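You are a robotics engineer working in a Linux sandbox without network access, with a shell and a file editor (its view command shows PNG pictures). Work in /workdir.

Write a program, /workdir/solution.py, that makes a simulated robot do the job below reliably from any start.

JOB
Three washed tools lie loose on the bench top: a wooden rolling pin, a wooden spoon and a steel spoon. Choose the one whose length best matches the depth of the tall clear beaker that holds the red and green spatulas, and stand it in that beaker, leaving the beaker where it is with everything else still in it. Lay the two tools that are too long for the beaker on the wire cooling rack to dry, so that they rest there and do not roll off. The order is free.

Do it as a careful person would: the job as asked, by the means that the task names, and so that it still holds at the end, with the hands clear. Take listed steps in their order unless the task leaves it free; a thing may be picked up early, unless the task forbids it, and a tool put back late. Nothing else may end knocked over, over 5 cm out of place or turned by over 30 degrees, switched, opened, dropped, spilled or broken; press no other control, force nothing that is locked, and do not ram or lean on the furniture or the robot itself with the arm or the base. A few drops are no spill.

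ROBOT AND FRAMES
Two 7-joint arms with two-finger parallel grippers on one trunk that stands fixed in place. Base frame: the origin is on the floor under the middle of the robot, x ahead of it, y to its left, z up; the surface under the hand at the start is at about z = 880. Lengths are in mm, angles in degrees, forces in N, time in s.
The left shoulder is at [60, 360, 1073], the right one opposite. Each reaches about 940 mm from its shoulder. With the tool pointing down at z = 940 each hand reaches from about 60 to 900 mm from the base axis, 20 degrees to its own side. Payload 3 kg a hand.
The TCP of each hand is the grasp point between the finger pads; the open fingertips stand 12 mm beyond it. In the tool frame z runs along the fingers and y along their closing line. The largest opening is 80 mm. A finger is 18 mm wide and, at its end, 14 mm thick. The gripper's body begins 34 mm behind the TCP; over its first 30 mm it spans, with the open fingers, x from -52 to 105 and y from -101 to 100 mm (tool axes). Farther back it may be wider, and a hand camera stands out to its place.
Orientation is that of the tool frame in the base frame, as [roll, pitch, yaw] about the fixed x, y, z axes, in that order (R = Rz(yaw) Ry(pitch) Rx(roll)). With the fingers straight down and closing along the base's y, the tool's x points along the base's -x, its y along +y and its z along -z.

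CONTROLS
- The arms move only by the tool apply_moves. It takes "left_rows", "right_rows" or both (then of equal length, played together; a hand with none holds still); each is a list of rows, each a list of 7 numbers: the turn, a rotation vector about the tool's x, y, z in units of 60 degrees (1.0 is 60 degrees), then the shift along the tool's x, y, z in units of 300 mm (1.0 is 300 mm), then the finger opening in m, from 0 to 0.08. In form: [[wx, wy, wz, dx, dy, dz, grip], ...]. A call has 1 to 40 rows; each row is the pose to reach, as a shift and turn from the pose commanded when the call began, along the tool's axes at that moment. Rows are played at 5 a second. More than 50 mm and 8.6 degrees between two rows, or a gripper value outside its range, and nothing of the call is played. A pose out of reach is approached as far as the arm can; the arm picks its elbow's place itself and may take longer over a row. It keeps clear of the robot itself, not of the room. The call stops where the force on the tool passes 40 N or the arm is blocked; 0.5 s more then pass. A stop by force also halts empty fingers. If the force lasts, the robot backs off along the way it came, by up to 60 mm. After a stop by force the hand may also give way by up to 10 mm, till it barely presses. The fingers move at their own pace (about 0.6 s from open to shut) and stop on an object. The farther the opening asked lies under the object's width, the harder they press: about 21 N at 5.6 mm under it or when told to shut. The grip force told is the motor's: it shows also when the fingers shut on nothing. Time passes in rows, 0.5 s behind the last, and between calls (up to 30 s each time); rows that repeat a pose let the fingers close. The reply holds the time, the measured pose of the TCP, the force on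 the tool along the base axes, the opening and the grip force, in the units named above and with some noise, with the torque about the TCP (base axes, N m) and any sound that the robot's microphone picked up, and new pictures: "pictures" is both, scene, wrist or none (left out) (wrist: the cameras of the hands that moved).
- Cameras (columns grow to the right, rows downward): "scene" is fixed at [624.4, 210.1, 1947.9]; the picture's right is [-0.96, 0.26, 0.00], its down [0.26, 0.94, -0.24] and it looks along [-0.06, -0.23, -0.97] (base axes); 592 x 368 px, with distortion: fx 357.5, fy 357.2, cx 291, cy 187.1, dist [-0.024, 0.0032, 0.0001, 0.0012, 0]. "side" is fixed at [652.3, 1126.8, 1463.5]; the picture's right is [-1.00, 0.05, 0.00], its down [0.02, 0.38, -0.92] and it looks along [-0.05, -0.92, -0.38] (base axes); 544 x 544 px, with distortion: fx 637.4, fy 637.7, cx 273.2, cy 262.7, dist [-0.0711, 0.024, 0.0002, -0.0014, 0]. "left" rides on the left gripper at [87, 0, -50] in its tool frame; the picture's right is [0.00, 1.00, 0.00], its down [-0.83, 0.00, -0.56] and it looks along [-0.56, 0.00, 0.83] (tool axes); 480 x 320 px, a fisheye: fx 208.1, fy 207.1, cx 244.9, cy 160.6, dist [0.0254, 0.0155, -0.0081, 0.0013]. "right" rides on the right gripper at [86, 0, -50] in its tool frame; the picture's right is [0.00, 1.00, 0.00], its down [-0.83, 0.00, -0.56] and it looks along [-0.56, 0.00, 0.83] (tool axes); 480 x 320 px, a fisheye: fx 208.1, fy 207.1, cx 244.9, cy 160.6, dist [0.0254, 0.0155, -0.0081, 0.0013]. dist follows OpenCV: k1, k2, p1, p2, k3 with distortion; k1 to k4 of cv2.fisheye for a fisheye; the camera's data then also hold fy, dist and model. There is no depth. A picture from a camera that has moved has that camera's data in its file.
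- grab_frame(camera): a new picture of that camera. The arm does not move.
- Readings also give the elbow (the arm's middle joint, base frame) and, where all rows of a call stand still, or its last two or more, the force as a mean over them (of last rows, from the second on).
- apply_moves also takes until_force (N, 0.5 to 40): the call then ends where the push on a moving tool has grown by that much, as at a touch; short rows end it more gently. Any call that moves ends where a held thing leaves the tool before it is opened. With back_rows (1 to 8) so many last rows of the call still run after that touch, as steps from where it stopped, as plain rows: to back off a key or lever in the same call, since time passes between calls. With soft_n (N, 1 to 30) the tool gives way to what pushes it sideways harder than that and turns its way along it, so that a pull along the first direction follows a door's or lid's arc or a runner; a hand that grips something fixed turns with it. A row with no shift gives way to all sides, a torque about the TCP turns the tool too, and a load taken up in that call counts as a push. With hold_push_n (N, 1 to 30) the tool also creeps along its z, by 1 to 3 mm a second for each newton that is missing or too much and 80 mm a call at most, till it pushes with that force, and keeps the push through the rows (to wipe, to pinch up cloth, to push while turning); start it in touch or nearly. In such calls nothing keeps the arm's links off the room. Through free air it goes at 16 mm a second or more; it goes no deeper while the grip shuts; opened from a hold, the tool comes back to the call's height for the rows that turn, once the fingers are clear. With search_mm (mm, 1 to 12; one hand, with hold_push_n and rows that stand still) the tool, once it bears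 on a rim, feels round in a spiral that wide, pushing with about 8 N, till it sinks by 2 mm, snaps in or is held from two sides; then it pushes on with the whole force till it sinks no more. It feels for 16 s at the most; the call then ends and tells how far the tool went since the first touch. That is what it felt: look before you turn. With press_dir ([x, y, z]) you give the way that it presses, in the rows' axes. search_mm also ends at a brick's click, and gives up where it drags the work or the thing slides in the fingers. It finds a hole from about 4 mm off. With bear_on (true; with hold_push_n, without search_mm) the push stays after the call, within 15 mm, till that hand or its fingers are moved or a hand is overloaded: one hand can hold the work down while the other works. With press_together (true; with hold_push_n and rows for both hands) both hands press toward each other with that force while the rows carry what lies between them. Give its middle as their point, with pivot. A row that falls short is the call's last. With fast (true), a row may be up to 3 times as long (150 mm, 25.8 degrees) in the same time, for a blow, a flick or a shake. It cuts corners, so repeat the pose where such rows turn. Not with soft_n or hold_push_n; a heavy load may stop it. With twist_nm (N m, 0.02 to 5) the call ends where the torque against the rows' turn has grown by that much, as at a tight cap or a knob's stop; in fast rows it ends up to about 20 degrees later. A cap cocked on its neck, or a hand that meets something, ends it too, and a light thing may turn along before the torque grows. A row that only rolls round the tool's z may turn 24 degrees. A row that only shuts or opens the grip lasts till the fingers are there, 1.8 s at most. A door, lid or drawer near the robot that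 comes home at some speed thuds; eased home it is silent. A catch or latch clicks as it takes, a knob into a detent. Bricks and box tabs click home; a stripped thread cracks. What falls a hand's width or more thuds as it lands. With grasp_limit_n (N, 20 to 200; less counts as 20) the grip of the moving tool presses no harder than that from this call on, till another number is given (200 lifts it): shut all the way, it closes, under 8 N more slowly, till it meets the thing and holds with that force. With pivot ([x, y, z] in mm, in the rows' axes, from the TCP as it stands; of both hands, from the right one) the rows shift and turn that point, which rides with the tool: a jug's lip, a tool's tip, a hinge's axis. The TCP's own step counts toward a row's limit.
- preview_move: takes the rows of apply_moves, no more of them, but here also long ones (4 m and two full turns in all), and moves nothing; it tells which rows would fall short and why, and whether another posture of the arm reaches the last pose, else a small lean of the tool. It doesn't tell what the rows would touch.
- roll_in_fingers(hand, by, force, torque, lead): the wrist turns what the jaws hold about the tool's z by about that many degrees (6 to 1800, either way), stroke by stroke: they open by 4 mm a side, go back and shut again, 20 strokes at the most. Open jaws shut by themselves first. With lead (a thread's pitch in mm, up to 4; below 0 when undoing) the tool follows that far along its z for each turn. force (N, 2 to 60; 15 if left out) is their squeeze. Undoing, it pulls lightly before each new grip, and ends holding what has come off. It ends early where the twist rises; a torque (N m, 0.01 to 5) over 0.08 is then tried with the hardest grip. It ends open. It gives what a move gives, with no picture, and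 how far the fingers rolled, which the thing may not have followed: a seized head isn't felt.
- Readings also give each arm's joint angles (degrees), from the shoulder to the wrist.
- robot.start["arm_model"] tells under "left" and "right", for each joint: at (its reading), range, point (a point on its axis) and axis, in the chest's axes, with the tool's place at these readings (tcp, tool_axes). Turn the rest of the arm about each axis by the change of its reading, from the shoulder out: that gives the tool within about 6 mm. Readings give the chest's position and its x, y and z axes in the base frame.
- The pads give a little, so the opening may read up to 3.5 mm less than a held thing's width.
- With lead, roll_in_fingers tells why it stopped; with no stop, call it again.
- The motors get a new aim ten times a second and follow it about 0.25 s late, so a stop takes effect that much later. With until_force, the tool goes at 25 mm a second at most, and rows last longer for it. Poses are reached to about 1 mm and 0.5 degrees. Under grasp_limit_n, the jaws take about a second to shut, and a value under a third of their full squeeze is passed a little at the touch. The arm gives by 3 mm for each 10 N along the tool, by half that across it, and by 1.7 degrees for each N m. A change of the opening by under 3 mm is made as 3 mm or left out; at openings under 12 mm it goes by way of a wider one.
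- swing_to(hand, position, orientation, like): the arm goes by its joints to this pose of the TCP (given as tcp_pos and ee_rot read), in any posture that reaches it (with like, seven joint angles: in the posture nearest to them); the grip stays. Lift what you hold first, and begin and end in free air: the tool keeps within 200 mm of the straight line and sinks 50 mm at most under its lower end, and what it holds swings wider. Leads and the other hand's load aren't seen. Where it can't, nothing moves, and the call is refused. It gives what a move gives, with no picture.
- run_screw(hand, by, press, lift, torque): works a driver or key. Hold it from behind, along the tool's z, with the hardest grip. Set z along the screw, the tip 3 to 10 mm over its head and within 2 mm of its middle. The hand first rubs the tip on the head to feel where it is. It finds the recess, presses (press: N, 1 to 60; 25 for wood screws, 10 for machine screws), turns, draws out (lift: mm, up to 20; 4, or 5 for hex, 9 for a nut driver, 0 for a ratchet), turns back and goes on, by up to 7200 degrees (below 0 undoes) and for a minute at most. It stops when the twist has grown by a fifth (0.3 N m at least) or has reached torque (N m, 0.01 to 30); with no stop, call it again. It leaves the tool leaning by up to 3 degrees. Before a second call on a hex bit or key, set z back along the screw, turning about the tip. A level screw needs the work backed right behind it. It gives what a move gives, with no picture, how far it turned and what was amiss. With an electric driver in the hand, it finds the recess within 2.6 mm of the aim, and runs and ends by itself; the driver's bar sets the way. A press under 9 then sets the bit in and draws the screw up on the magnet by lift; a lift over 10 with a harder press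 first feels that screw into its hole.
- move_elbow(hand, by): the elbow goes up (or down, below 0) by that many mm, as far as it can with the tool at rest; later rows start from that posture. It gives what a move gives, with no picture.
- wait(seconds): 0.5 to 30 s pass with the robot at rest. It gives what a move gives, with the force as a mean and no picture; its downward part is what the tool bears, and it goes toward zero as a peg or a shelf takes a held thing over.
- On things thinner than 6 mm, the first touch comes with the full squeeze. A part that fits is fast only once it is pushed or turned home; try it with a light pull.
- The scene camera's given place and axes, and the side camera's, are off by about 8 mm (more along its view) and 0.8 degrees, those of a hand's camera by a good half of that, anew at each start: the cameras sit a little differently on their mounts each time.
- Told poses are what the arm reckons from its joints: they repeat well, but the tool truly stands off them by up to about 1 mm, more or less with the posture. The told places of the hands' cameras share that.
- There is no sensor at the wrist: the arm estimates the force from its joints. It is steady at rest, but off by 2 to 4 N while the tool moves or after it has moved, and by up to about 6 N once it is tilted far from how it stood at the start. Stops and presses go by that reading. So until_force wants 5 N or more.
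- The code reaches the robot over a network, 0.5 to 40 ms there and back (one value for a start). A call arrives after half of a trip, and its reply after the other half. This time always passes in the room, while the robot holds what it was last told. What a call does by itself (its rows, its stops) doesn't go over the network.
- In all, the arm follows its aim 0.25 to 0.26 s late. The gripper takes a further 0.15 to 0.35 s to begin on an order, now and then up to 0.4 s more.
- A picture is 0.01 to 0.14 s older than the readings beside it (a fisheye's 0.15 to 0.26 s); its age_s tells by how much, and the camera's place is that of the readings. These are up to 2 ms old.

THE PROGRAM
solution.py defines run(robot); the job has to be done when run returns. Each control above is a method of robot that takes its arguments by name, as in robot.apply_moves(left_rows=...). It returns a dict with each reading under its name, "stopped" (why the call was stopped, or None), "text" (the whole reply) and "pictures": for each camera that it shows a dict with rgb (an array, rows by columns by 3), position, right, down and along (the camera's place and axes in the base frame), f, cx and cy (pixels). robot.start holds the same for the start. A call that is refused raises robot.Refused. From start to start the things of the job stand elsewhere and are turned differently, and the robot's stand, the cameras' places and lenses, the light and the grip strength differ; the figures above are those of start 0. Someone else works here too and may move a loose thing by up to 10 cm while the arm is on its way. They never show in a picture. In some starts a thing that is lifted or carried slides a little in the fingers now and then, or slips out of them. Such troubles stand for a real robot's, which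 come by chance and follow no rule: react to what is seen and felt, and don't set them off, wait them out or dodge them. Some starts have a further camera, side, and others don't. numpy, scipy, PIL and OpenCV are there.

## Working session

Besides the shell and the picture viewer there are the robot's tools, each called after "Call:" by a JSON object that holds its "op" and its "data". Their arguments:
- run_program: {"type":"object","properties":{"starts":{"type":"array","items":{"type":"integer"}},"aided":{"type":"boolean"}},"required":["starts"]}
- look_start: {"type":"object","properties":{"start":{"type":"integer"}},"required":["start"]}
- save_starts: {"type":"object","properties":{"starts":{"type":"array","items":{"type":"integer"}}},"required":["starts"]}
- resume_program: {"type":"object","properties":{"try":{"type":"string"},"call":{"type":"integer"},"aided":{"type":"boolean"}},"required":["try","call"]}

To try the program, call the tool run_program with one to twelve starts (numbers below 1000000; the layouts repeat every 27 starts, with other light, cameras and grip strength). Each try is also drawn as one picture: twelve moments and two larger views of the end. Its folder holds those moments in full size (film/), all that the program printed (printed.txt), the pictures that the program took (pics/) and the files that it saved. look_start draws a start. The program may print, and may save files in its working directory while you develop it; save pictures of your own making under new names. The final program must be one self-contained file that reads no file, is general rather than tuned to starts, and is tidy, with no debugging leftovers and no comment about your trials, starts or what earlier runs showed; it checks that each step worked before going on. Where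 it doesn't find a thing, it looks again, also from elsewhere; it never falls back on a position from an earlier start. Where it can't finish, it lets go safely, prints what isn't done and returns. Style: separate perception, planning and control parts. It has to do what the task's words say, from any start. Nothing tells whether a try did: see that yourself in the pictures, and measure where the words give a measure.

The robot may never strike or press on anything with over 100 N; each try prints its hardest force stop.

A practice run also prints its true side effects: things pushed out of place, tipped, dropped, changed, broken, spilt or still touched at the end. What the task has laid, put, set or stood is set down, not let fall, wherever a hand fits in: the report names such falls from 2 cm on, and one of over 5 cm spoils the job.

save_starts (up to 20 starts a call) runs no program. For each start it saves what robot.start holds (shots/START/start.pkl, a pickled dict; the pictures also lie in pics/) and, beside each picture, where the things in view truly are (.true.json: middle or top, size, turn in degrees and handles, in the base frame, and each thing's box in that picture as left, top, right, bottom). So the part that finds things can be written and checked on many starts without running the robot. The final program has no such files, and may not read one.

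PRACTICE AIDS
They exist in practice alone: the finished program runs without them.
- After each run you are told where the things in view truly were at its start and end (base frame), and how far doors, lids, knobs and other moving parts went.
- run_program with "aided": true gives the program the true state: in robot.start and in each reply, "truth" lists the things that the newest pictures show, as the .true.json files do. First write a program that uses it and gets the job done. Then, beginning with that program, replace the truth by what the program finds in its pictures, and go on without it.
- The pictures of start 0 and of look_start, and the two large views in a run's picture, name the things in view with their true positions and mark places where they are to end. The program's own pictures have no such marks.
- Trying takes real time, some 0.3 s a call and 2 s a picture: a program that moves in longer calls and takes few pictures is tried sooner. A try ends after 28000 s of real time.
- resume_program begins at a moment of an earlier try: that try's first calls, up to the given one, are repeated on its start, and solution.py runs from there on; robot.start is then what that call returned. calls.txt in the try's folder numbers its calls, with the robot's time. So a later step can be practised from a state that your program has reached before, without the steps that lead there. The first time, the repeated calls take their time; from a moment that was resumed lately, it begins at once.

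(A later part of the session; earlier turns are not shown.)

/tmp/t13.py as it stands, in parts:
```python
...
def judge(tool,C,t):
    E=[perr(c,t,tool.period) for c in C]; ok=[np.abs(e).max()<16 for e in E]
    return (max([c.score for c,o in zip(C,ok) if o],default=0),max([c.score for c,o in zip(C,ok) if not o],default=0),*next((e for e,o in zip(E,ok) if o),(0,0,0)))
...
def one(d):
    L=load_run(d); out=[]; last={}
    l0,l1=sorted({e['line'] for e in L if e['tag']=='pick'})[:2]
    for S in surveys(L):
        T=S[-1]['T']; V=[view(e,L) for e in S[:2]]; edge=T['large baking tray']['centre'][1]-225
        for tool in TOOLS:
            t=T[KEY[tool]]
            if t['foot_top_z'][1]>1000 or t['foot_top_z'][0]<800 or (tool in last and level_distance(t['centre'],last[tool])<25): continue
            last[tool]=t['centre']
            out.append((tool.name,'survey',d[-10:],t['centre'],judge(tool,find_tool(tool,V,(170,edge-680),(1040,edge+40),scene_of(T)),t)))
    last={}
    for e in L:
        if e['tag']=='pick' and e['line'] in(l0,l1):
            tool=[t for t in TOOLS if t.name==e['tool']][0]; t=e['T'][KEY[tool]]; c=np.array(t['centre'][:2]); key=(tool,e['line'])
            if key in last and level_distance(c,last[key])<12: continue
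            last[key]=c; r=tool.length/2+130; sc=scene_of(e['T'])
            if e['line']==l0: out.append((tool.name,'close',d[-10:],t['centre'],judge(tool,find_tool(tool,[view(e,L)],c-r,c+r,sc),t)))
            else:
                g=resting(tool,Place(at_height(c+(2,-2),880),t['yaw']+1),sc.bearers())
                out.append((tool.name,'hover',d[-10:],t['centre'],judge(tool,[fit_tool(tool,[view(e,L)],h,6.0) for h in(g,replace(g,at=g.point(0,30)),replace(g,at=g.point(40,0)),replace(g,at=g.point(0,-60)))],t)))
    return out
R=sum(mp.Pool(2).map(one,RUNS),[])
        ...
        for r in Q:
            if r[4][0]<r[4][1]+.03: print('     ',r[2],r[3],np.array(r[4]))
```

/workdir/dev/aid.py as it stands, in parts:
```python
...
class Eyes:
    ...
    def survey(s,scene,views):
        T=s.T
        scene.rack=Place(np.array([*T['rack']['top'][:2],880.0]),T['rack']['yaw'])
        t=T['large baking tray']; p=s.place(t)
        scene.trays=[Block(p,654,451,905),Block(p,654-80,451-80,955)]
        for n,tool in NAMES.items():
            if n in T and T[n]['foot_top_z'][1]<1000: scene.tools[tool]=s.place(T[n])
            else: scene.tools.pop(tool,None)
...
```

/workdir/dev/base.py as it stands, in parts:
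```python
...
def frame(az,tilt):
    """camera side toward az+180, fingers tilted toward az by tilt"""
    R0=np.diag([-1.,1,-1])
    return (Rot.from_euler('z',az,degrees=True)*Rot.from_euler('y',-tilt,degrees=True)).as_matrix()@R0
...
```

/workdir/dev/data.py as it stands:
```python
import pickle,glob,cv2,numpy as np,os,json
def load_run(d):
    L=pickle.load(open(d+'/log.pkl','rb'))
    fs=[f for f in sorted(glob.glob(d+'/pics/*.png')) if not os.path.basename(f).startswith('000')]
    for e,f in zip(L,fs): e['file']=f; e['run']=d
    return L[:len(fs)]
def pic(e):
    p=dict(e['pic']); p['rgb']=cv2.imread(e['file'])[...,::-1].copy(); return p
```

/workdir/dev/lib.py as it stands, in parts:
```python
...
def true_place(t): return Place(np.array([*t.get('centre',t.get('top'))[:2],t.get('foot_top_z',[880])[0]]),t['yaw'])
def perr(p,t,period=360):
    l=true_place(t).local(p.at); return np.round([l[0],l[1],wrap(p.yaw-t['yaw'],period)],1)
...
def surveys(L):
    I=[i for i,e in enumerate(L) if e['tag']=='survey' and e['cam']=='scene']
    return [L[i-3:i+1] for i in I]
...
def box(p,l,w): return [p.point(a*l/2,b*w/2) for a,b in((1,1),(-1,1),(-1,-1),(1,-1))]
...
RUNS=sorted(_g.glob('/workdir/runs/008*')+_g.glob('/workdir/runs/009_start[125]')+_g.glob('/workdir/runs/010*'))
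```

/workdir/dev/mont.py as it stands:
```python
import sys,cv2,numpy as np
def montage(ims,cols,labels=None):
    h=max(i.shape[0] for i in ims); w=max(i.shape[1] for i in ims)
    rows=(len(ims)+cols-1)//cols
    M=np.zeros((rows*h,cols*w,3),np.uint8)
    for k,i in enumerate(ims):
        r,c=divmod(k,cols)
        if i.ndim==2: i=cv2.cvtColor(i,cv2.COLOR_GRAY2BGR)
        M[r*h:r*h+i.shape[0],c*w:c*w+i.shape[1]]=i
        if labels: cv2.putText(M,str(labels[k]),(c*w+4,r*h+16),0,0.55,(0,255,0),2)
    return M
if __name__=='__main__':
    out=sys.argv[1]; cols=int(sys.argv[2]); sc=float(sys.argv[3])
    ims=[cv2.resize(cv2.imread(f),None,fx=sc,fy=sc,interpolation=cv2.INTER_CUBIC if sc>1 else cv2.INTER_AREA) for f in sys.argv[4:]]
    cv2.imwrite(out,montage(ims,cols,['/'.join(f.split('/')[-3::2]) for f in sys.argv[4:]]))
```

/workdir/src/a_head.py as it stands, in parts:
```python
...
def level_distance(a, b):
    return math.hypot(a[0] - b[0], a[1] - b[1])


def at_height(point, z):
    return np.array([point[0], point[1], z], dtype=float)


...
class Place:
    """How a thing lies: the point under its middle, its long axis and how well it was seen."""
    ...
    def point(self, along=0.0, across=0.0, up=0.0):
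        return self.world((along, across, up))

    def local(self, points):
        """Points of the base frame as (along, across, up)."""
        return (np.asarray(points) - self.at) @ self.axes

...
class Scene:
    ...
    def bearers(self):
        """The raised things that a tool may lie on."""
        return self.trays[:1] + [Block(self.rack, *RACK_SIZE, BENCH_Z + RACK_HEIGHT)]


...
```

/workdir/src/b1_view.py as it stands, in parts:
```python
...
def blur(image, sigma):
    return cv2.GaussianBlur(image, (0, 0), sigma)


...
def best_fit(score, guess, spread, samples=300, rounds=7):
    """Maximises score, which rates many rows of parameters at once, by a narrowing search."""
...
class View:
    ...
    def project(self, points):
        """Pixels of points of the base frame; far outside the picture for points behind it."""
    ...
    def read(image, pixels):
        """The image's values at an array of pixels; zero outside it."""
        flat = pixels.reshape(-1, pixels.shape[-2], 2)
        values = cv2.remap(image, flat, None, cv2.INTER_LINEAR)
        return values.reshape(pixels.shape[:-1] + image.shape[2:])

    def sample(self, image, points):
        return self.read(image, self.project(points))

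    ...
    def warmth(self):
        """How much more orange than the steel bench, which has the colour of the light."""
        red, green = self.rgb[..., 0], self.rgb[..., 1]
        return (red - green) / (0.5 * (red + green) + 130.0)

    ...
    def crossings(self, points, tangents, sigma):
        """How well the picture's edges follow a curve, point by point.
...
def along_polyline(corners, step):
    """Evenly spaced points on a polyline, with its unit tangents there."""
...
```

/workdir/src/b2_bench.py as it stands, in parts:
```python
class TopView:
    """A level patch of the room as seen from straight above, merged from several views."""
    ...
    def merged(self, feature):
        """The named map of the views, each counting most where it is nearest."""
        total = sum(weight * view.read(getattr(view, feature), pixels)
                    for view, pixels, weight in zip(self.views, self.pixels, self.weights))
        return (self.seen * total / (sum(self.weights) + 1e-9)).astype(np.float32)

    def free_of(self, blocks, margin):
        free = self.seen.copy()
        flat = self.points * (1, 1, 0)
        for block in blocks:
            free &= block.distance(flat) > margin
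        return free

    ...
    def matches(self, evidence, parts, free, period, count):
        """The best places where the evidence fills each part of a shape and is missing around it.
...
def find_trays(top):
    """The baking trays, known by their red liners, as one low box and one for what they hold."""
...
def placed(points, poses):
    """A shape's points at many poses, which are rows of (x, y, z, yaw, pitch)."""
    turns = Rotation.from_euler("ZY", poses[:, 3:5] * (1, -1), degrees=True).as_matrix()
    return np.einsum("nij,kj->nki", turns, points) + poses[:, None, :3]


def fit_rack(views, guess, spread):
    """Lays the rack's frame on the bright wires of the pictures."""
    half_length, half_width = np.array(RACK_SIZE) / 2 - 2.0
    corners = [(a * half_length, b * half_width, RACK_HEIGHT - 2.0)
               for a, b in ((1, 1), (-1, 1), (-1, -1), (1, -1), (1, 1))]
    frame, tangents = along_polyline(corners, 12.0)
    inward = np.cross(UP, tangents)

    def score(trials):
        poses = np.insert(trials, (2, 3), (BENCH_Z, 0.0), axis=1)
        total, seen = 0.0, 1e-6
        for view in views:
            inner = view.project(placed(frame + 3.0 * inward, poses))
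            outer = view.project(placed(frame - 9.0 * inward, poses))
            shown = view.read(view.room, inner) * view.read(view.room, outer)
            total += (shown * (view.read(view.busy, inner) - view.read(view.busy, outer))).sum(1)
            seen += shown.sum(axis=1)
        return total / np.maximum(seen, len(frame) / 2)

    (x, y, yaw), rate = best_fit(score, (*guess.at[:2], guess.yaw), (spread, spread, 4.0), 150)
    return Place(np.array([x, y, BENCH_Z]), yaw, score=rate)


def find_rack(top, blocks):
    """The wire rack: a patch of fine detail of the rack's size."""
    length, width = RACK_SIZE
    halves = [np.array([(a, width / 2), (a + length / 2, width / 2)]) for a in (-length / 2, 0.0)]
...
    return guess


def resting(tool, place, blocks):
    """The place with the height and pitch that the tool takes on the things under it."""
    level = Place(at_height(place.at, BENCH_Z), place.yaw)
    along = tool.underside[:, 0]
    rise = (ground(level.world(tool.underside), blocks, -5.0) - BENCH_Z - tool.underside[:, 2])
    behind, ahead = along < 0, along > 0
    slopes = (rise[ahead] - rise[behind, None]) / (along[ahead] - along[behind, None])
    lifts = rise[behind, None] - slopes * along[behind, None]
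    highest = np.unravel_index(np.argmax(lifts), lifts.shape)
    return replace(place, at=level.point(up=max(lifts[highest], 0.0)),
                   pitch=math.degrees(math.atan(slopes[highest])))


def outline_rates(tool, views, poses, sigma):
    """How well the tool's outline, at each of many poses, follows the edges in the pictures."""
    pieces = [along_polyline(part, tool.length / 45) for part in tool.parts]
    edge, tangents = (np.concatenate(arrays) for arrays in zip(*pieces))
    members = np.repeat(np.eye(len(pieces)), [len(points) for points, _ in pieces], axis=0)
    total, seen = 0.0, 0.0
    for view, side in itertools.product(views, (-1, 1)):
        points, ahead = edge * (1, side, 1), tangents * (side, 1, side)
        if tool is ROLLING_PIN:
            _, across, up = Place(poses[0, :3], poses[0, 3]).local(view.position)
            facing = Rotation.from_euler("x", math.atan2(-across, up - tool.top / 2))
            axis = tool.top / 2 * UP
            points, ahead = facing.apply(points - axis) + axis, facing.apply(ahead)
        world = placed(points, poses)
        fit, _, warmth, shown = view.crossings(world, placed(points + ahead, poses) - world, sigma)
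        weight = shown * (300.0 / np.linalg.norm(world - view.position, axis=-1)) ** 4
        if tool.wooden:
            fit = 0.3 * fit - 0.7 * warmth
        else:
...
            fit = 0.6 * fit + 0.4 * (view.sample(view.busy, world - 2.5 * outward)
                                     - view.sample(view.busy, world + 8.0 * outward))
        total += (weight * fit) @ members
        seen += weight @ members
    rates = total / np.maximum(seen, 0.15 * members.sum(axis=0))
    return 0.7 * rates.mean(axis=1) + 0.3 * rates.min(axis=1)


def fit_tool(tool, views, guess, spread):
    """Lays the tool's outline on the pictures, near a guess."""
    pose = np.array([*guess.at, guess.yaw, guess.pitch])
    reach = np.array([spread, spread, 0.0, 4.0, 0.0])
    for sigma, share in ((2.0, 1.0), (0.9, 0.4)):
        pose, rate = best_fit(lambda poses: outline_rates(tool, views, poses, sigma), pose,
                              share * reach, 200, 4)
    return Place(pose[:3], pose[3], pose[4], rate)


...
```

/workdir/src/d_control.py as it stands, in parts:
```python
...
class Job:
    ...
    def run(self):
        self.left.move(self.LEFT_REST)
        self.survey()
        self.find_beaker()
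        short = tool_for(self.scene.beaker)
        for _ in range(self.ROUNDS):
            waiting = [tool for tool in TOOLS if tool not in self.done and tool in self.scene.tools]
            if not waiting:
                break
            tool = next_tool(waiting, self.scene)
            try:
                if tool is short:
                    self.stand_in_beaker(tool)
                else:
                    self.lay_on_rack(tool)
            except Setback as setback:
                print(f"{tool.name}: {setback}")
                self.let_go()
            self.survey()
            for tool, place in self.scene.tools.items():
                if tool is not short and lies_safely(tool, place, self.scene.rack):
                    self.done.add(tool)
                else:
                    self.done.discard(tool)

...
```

```bash
cd /workdir && python3 - <<'EOF'
s=open('src/b2_bench.py').read()
a=s.index('def outline_rates'); b=s.index('def fit_tool')
s=s[:a]+'''def silhouette(edge, tangents, side, eye):
    """One side's outline of a round tool as seen from the eye, in the tool's own frame."""
    along, half, height = edge.T
    toward = np.array([0.0, eye[1], eye[2] - height[0]])
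    distance = np.linalg.norm(toward)
    toward /= distance
    aside = side * np.cross(toward, (1.0, 0.0, 0.0))
    sine = np.clip((half + tangents[:, 1] / tangents[:, 0] * (eye[0] - along)) / distance, -1, 1)
    offsets = np.outer(half * sine, toward) + np.outer(half * np.sqrt(1 - sine ** 2), aside)
    return edge * (1, 0, 1) + offsets, side * (tangents * (1, 0, 0) + np.outer(tangents[:, 1], aside))


def outline_rates(tool, views, poses, sigma):
    """How well the tool's outline, at each of many poses, follows the edges in the pictures."""
    pieces = [along_polyline(part, 4.0) for part in tool.parts]
    edge, tangents = (np.concatenate(arrays) for arrays in zip(*pieces))
    members = np.repeat(np.eye(len(pieces)), [len(points) for points, _ in pieces], axis=0)
    members *= 1.0 + 2.0 * np.abs(tangents[:, 1:2])
    doubt = 0.1 * members.sum(axis=0)
    total, seen = 0.25 * doubt, doubt
    for view, side in itertools.product(views, (-1, 1)):
        points, ahead = edge * (1, side, 1), tangents * (side, 1, side)
        if tool is ROLLING_PIN:
            eye = Place(poses[0, :3], poses[0, 3]).local(view.position)
            points, ahead = silhouette(edge, tangents, side, eye)
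        world = placed(points, poses)
        fit, _, warmth, shown = view.crossings(world, placed(points + ahead, poses) - world, sigma)
        if tool.wooden:
            fit = 0.3 * fit - 0.7 * warmth
        else:
            outward = placed(points + np.cross(UP, ahead), poses) - world
            fit = 0.6 * fit + 0.4 * (view.sample(view.busy, world - 2.5 * outward)
                                     - view.sample(view.busy, world + 8.0 * outward))
        weight = shown * (400.0 / np.linalg.norm(world - view.position, axis=-1)) ** 2
        total, seen = total + (weight * fit) @ members, seen + weight @ members
    rates = total / seen
    return 0.7 * rates.mean(axis=1) + 0.3 * rates.min(axis=1)


'''+s[b:]
s=s.replace("share * reach, 200, 4)","share * reach, 160, 4)")
open('src/b2_bench.py','w').write(s)
s=open('/tmp/t13.py').read()
a=s.index("            if e['line']==l0: out"); b=s.index('    return out')
s=s[:a]+'''            g=resting(tool,Place(at_height(c+rng.uniform(-6,6,2),880),t['yaw']+rng.uniform(-2,2)),sc.bearers()); v=view(e,L)
            out.append((tool.name,'close' if e['line']==l0 else 'hover',d[-10:],t['centre'],judge(tool,[fit_tool(tool,[v],h,10.0) for h in(g,replace(g,at=g.point(0,30)),replace(g,at=g.point(45,0)),replace(g,at=g.point(-45,0)),replace(g,at=g.point(0,-60)))],t)))
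'''+s[b:]
s=s.replace("out=[];","out=[]; rng=np.random.default_rng(0);").replace("    for S in surveys(L):","    for S in surveys(L)[:1]:")
open('/tmp/t13.py','w').write(s)
EOF
time python3 /tmp/t13.py
```

```text
steel spoon survey 12 true [0.57 0.59 0.61 0.62 0.65] false [0.46 0.52 0.52 0.52] err [ 1.46  1.55 -0.41] [3.61 3.44 1.26] [6.1 6.7 2.3]
steel spoon close 24 true [0.52 0.52 0.55 0.56 0.69] false [0.3  0.37 0.38 0.39] err [ 1.95  0.07 -0.21] [1.85 1.07 0.79] [7.  2.5 1.8]
steel spoon hover 21 true [0.46 0.49 0.5  0.51 0.66] false [0.32 0.38 0.38 0.42] err [ 1.32  0.82 -0.23] [4.06 2.23 0.95] [10.6  9.5  2.5]
wooden spoon survey 12 true [0.   0.   0.53 0.54 0.72] false [0.34 0.4  0.4  0.44] err [-1.9   0.32  0.05] [1.89 2.61 0.16] [5.3 5.6 0.5]
      009_start2 [284.0, -257.0, 888.0] [0.  0.4 0.  0.  0. ]
      010_start2 [284.0, -257.0, 888.0] [0.  0.4 0.  0.  0. ]
wooden spoon close 13 true [0.61 0.62 0.69 0.69 0.71] false [0.35 0.47 0.47 0.48] err [-1.58  0.08  0.05] [3.5  1.27 0.44] [6.9 2.3 0.8]
wooden spoon hover 11 true [0.19 0.65 0.69 0.73 0.75] false [0.4  0.48 0.5  0.5 ] err [-3.31  0.62 -0.03] [6.78 5.3  0.8 ] [14.6 14.7  2.3]
      010_start1 [342.0, -373.0, 888.0] [ 0.19  0.26 14.6  -8.9  -2.3 ]
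rolling pin survey 12 true [0.   0.58 0.6  0.69 0.73] false [0.33 0.43 0.44 0.45] err [ 0.38 -1.53 -0.08] [2.13 4.01 0.4 ] [4.8 7.4 0.9]
      10_start19 [366.0, -288.0, 908.0] [0.   0.33 0.   0.   0.  ]
rolling pin close 11 true [0.4  0.41 0.41 0.43 0.47] false [0.35 0.36 0.37 0.39] err [ 0.1   0.25 -0.18] [3.2  0.82 0.71] [5.4 1.5 1.8]
rolling pin hover 11 true [0.   0.   0.   0.   0.31] false [0.29 0.34 0.37 0.37] err [-2.74  0.19 -0.02] [6.27 0.93 0.33] [12.1  2.1  0.7]
      010_start1 [415.0, -410.0, 908.0] [ 0.37  0.37 -1.1   0.5   0.4 ]
      10_start19 [366.0, -288.0, 908.0] [0.   0.34 0.   0.   0.  ]
      010_start2 [455.0, -303.0, 908.0] [0.   0.37 0.   0.   0.  ]
      10_start26 [563.0, -271.0, 908.0] [0.   0.31 0.   0.   0.  ]
      010_start9 [543.0, -559.0, 908.0] [0.   0.34 0.   0.   0.  ]
real	0m47.979s
user	1m32.219s
sys	0m1.064s
```

```bash
cd /workdir && python3 - <<'EOF'
s=open('src/b2_bench.py').read()
a=s.index('        if tool.wooden:\n            fit = 0.3'); b=s.index('        weight = shown *')
s=s[:a]+'''        outward = placed(points + np.cross(UP, ahead), poses) - world
        surface = view.warmth if tool.wooden else view.busy
        contrast = (view.sample(surface, world - 3.0 * outward)
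                    - view.sample(surface, world + 7.0 * outward))
        if tool.wooden:
            fit = 0.2 * fit - 0.4 * warmth + 0.4 * np.clip(contrast / 0.05, -1.0, 1.0)
        else:
            fit = 0.6 * fit + 0.4 * contrast
'''+s[b:]
open('src/b2_bench.py','w').write(s)
s=open('src/b1_view.py').read()
s=s.replace('''        red, green = self.rgb[..., 0], self.rgb[..., 1]
        return (red - green) / (0.5 * (red + green) + 130.0)''','''        red, green = self.rgb[..., 0], self.rgb[..., 1]
        return blur((red - green) / (0.5 * (red + green) + 130.0), 0.6)''')
open('src/b1_view.py','w').write(s)
EOF
time python3 /tmp/t13.py; cat > /tmp/t14.py <<'EOF'
exec(open('/workdir/dev/lib.py').read())
ims=[]
for d in RUNS[4:9]:
    L=load_run(d); l0,l1=sorted({e['line'] for e in L if e['tag']=='pick'})[:2]
    for l in (l0,l1):
        E=[e for e in L if e['tag']=='pick' and e['tool']=='rolling pin' and e['line']==l]
        if E: ims.append(cv2.imread(E[-1]['file'])[:300,120:370])
ims.append(cv2.imread([e for e in load_run(RUNS[4]) if e['tool']=='wooden spoon' and e['line']==l1][0]['file'])[:300,120:370])
cv2.imwrite('/tmp/m.png',montage(ims[:4]+ims[-3:],7))
EOF
python3 /tmp/t14.py
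```

```text
steel spoon survey 12 true [0.55 0.57 0.6  0.6  0.63] false [0.45 0.51 0.52 0.52] err [ 1.44  1.36 -0.21] [3.67 3.67 1.42] [6.2 6.8 2.7]
steel spoon close 24 true [0.52 0.52 0.55 0.55 0.67] false [0.3  0.38 0.39 0.42] err [ 2.05 -0.07 -0.22] [1.75 1.02 0.67] [7.  3.  1.6]
steel spoon hover 21 true [0.47 0.49 0.5  0.52 0.65] false [0.31 0.38 0.38 0.47] err [ 1.41  0.87 -0.28] [4.2  2.29 0.88] [10.6  9.8  2.1]
wooden spoon survey 12 true [0.   0.   0.61 0.61 0.77] false [0.38 0.42 0.43 0.47] err [-1.58  0.29  0.04] [2.04 2.57 0.24] [4.9 5.4 0.6]
      009_start2 [284.0, -257.0, 888.0] [0.   0.43 0.   0.   0.  ]
      010_start2 [284.0, -257.0, 888.0] [0.   0.42 0.   0.   0.  ]
wooden spoon close 13 true [0.77 0.77 0.81 0.81 0.82] false [0.43 0.55 0.57 0.6 ] err [-1.66  0.15  0.04] [3.47 1.23 0.47] [6.8 2.4 0.8]
wooden spoon hover 11 true [0.21 0.79 0.81 0.83 0.84] false [0.43 0.61 0.62 0.65] err [-3.35  0.43  0.2 ] [6.51 5.75 0.39] [13.5 14.9  0.8]
rolling pin survey 12 true [0.   0.6  0.61 0.72 0.77] false [0.46 0.49 0.49 0.51] err [ 0.74 -1.59 -0.16] [3.23 4.3  0.52] [5.6 7.9 1.1]
      10_start19 [366.0, -288.0, 908.0] [0.   0.37 0.   0.   0.  ]
rolling pin close 11 true [0.52 0.53 0.53 0.54 0.55] false [0.42 0.45 0.47 0.48] err [-0.4   1.16 -0.58] [3.06 1.15 0.69] [5.5 4.3 1.8]
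rolling pin hover 11 true [0.   0.   0.   0.   0.36] false [0.39 0.47 0.47 0.47] err [-1.53  0.17  0.07] [7.94 0.56 0.45] [15.4  1.4  1.3]
      009_start5 [577.0, -501.0, 908.0] [ 0.4   0.37 -3.    1.1  -0.3 ]
      009_start5 [578.0, -470.0, 908.0] [ 0.39  0.36  6.5   1.4  -0.5 ]
      010_start1 [415.0, -410.0, 908.0] [  0.4    0.47 -14.     0.1    0.2 ]
      10_start14 [455.0, -353.0, 908.0] [0.   0.39 0.   0.   0.  ]
      10_start19 [366.0, -288.0, 908.0] [ 0.39  0.39 15.4   0.    1.3 ]
      010_start2 [455.0, -303.0, 908.0] [0.   0.42 0.   0.   0.  ]
      10_start20 [595.0, -242.0, 908.0] [  0.37   0.35 -11.    -0.8   -0.3 ]
      10_start26 [455.0, -353.0, 908.0] [0.   0.47 0.   0.   0.  ]
      10_start26 [563.0, -271.0, 908.0] [0.   0.39 0.   0.   0.  ]
      010_start9 [543.0, -559.0, 908.0] [0.   0.47 0.   0.   0.  ]
real	1m2.446s
user	1m59.451s
sys	0m0.949s
```

View /tmp/m.png

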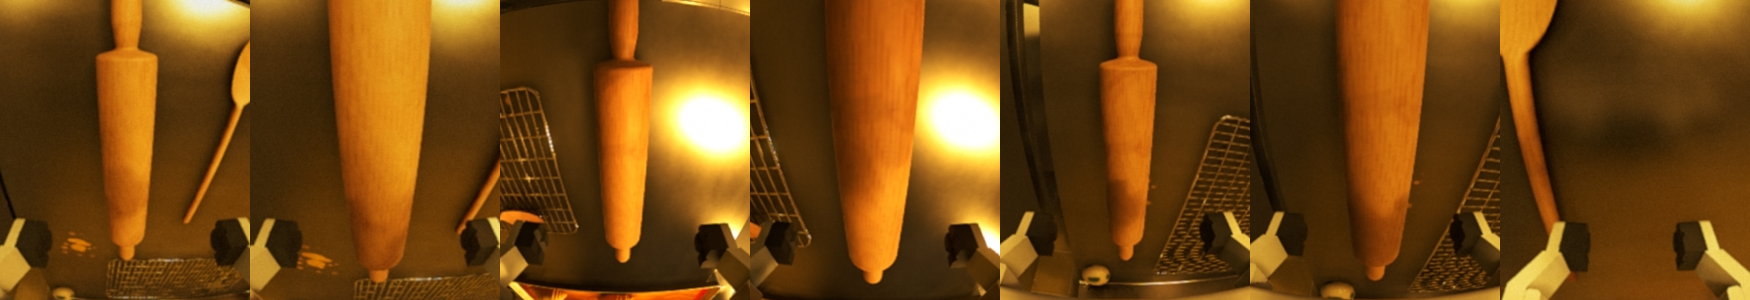

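```bash
cd /workdir && python3 - <<'EOF'
s=open('src/b2_bench.py').read()
a=s.index('def silhouette'); b=s.index('def outline_rates')
s=s[:a]+'''def silhouette(edge, tangents, side, eye):
    """One side's outline of a round tool in its own frame, and which of it the eye can see."""
    along, half, height = edge.T
    toward = np.array([0.0, eye[1], eye[2] - height[0]])
    distance = np.linalg.norm(toward)
    toward /= distance
    aside = side * np.cross(toward, (1.0, 0.0, 0.0))
    sine = np.clip((half + tangents[:, 1] / tangents[:, 0] * (eye[0] - along)) / distance, -1, 1)
    offsets = np.outer(half * sine, toward) + np.outer(half * np.sqrt(1 - sine ** 2), aside)
    body = along[half > 0.9 * half.max()]
    shoulder = np.clip(along, body[0], body[-1])
    passed = (along - shoulder) / (along - eye[0] + 1e-6)
    hidden = (passed > 0) & (np.hypot(passed * distance + half * sine, half) < half.max() + 4.0)
    ahead = side * (tangents * (1, 0, 0) + np.outer(tangents[:, 1], aside))
    return edge * (1, 0, 1) + offsets, ahead, ~hidden & (np.abs(sine) < 1)


'''+s[b:]
s=s.replace("points, ahead = edge * (1, side, 1), tangents * (side, 1, side)","points, ahead, bare = edge * (1, side, 1), tangents * (side, 1, side), True").replace("points, ahead = silhouette","points, ahead, bare = silhouette").replace("weight = shown * (400.0","weight = bare * shown * (400.0")
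s=s.replace("doubt = 0.1 * members.sum(axis=0)\n    total, seen = 0.25 * doubt, doubt","seen = 0.1 * members.sum(axis=0)\n    total = 0.35 * seen")
open('src/b2_bench.py','w').write(s)
EOF
sed -i 's/if r\[4\]\[0\]<r\[4\]\[1\]+.03:/if r[4][0]<r[4][1]+.03 and k!="hover":/' /tmp/t13.py; python3 /tmp/t13.py | grep -A3 rolling
```

```text
rolling pin survey 12 true [0.   0.77 0.78 0.79 0.83] false [0.   0.45 0.46 0.48] err [-1.81 -1.12 -0.06] [2.73 3.66 0.36] [5.1 6.3 0.8]
      10_start19 [366.0, -288.0, 908.0] [0.   0.42 0.   0.   0.  ]
rolling pin close 11 true [0.76 0.77 0.78 0.78 0.79] false [0.54 0.57 0.64 0.64] err [ 0.57  0.12 -0.09] [3.07 1.28 0.4 ] [5.1 2.7 0.7]
rolling pin hover 11 true [0.52 0.52 0.53 0.53 0.55] false [0.48 0.49 0.54 0.55] err [3.87 0.3  0.2 ] [5.87 1.21 0.38] [11.8  2.1  0.9]
```

```bash
cd /workdir && python3 - <<'EOF'
s=open('src/b2_bench.py').read()
a=s.index('def fit_rack'); b=s.index('def resting')
s=s[:a]+'''def fit_rack(views, guess, spread):
    """Lays the rack's frame on the outermost wires in the pictures."""
    half_length, half_width = np.array(RACK_SIZE) / 2 - 2.0
    corners = [(a * half_length, b * half_width, RACK_HEIGHT - 2.0)
               for a, b in ((1, 1), (-1, 1), (-1, -1), (1, -1), (1, 1))]
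    frame, tangents = along_polyline(corners, 12.0)
    inward = np.cross(UP, tangents)

    def score(poses):
        total, seen = 0.0, 0.0
        for view in views:
            wire, inner, outer = (view.project(placed(frame + shift * inward, poses))
                                  for shift in (0.0, 7.0, -9.0))
            shown = view.read(view.room, inner) * view.read(view.room, outer)
            fit = (view.read(view.glints, wire) + view.read(view.busy, inner)
                   - view.read(view.glints, outer) - view.read(view.busy, outer))
            total, seen = total + (shown * fit).sum(axis=1) / 2, seen + shown.sum(axis=1)
        return total / np.maximum(seen, len(frame) / 2)

    pose, rate = best_fit(score, (*guess.at[:2], BENCH_Z, guess.yaw, 0.0),
                          (spread, spread, 0.0, 4.0, 0.0), 200)
    return Place(pose[:3], pose[3], score=rate)


def find_rack(top, blocks):
    """The wire rack: a patch of fine detail of the rack's size."""
    length, width = RACK_SIZE
    halves = [np.array([(a, width / 2), (a + length / 2, width / 2)]) for a in (-length / 2, 0.0)]
    guess = top.matches(top.merged("busy"), halves, top.free_of(blocks, 5.0), 180.0, 1)[0]
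    return fit_rack(top.views, guess, 14.0)


'''+s[b:]
open('src/b2_bench.py','w').write(s)
EOF
cat > /tmp/t15.py <<'EOF'
exec(open('/workdir/dev/lib.py').read())
for d in RUNS[:1]+RUNS[3:]:
    L=load_run(d); SS=surveys(L); o=[]
    for S in (SS[0],SS[-1]):
        T=S[-1]['T']; V=[view(e,L) for e in S[:3]]
        tr=find_trays(TopView(V,(150,-300),(1000,900),BENCH_Z+5,4.0))
        edge=min(p[1] for p in box(tr[0].place,tr[0].length,tr[0].width))
        r=find_rack(TopView(V[:2],(170,edge-680),(1060,edge+40),BENCH_Z+16,4.0),tr)
        o+=[perr(r,T['rack'],180),round(r.score,2),round(edge-T['large baking tray']['centre'][1]+225.5)]
    for e in [e for e in L if e['tag']=='lay_on_rack' and e['cam']=='right'][:4]:
        p=true_place(e['T']['rack']); v=view(e,L); r=fit_rack([v],p,10); f=fit_rack([v],replace(p,at=p.point(40,40)),10)
        o.append('%s %.2f/%.2f %d'%(e['tool'][0],r.score,f.score,level_distance(r.at,p.at)))
    print(d[-10:],*o)
EOF
python3 /tmp/t15.py
```

```text
008_start0 [-7.4 -3.4 -0.4] 0.49 2 [-8.3 -3.9 -0.2] 0.45 1 w 0.37/0.20 2 w 0.41/0.06 1 r 0.41/0.07 1 r 0.47/0.11 11
009_start5 [ 0.8  0.9 -0.5] 0.35 -2 [ 74.4 -51.4  74.8] 0.1 -5 w 0.43/0.11 9 w 0.39/0.13 3 r 0.34/0.09 10 r 0.39/0.01 12
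010_start1 [-0.8 -7.4 -0.2] 0.47 -12 [-3.  -7.6  0.2] 0.45 -16 r 0.25/0.09 7 r 0.48/0.13 6 w 0.26/0.18 10 w 0.51/0.19 10
10_start14 [-5.   2.3 -0.3] 0.44 5 [-4.1  2.3  0.2] 0.43 6 w 0.52/0.19 0 w 0.38/0.14 11 r 0.42/0.08 0 r 0.43/0.12 6
10_start19 [-2.4  6.7  1. ] 0.37 1 [103.5 -29.1 -70.6] 0.1 1 w 0.36/0.04 6 w 0.35/0.14 4 r 0.29/0.10 6 r 0.26/0.17 2
010_start2 [ 2.1  5.5 -0.3] 0.47 7 [ 2.6  5.8 -0. ] 0.44 3 w 0.34/0.08 8 w 0.45/0.09 8 r 0.13/0.07 7 r 0.49/0.12 7
10_start20 [-2.4  3.3 -0.2] 0.44 5 [-2.1  4.3 -0.4] 0.44 5 w 0.58/0.01 1 w 0.16/0.14 1
10_start26 [-1.3  7.4 -0.1] 0.42 -14 [ 98.4 -24.2 -73.5] 0.1 -14 w 0.41/0.06 8 w 0.42/0.08 0 r 0.25/0.13 2 r 0.48/0.11 7
010_start3 [-2.6 -0.4  0.8] 0.45 0 [-1.8 -0.5  0.9] 0.49 -1
010_start9 [ 2.  -5.8 -0.1] 0.44 -1 [ 3.2 -6.3  0.1] 0.45 -1 w 0.47/0.09 9 w 0.46/0.24 1
```

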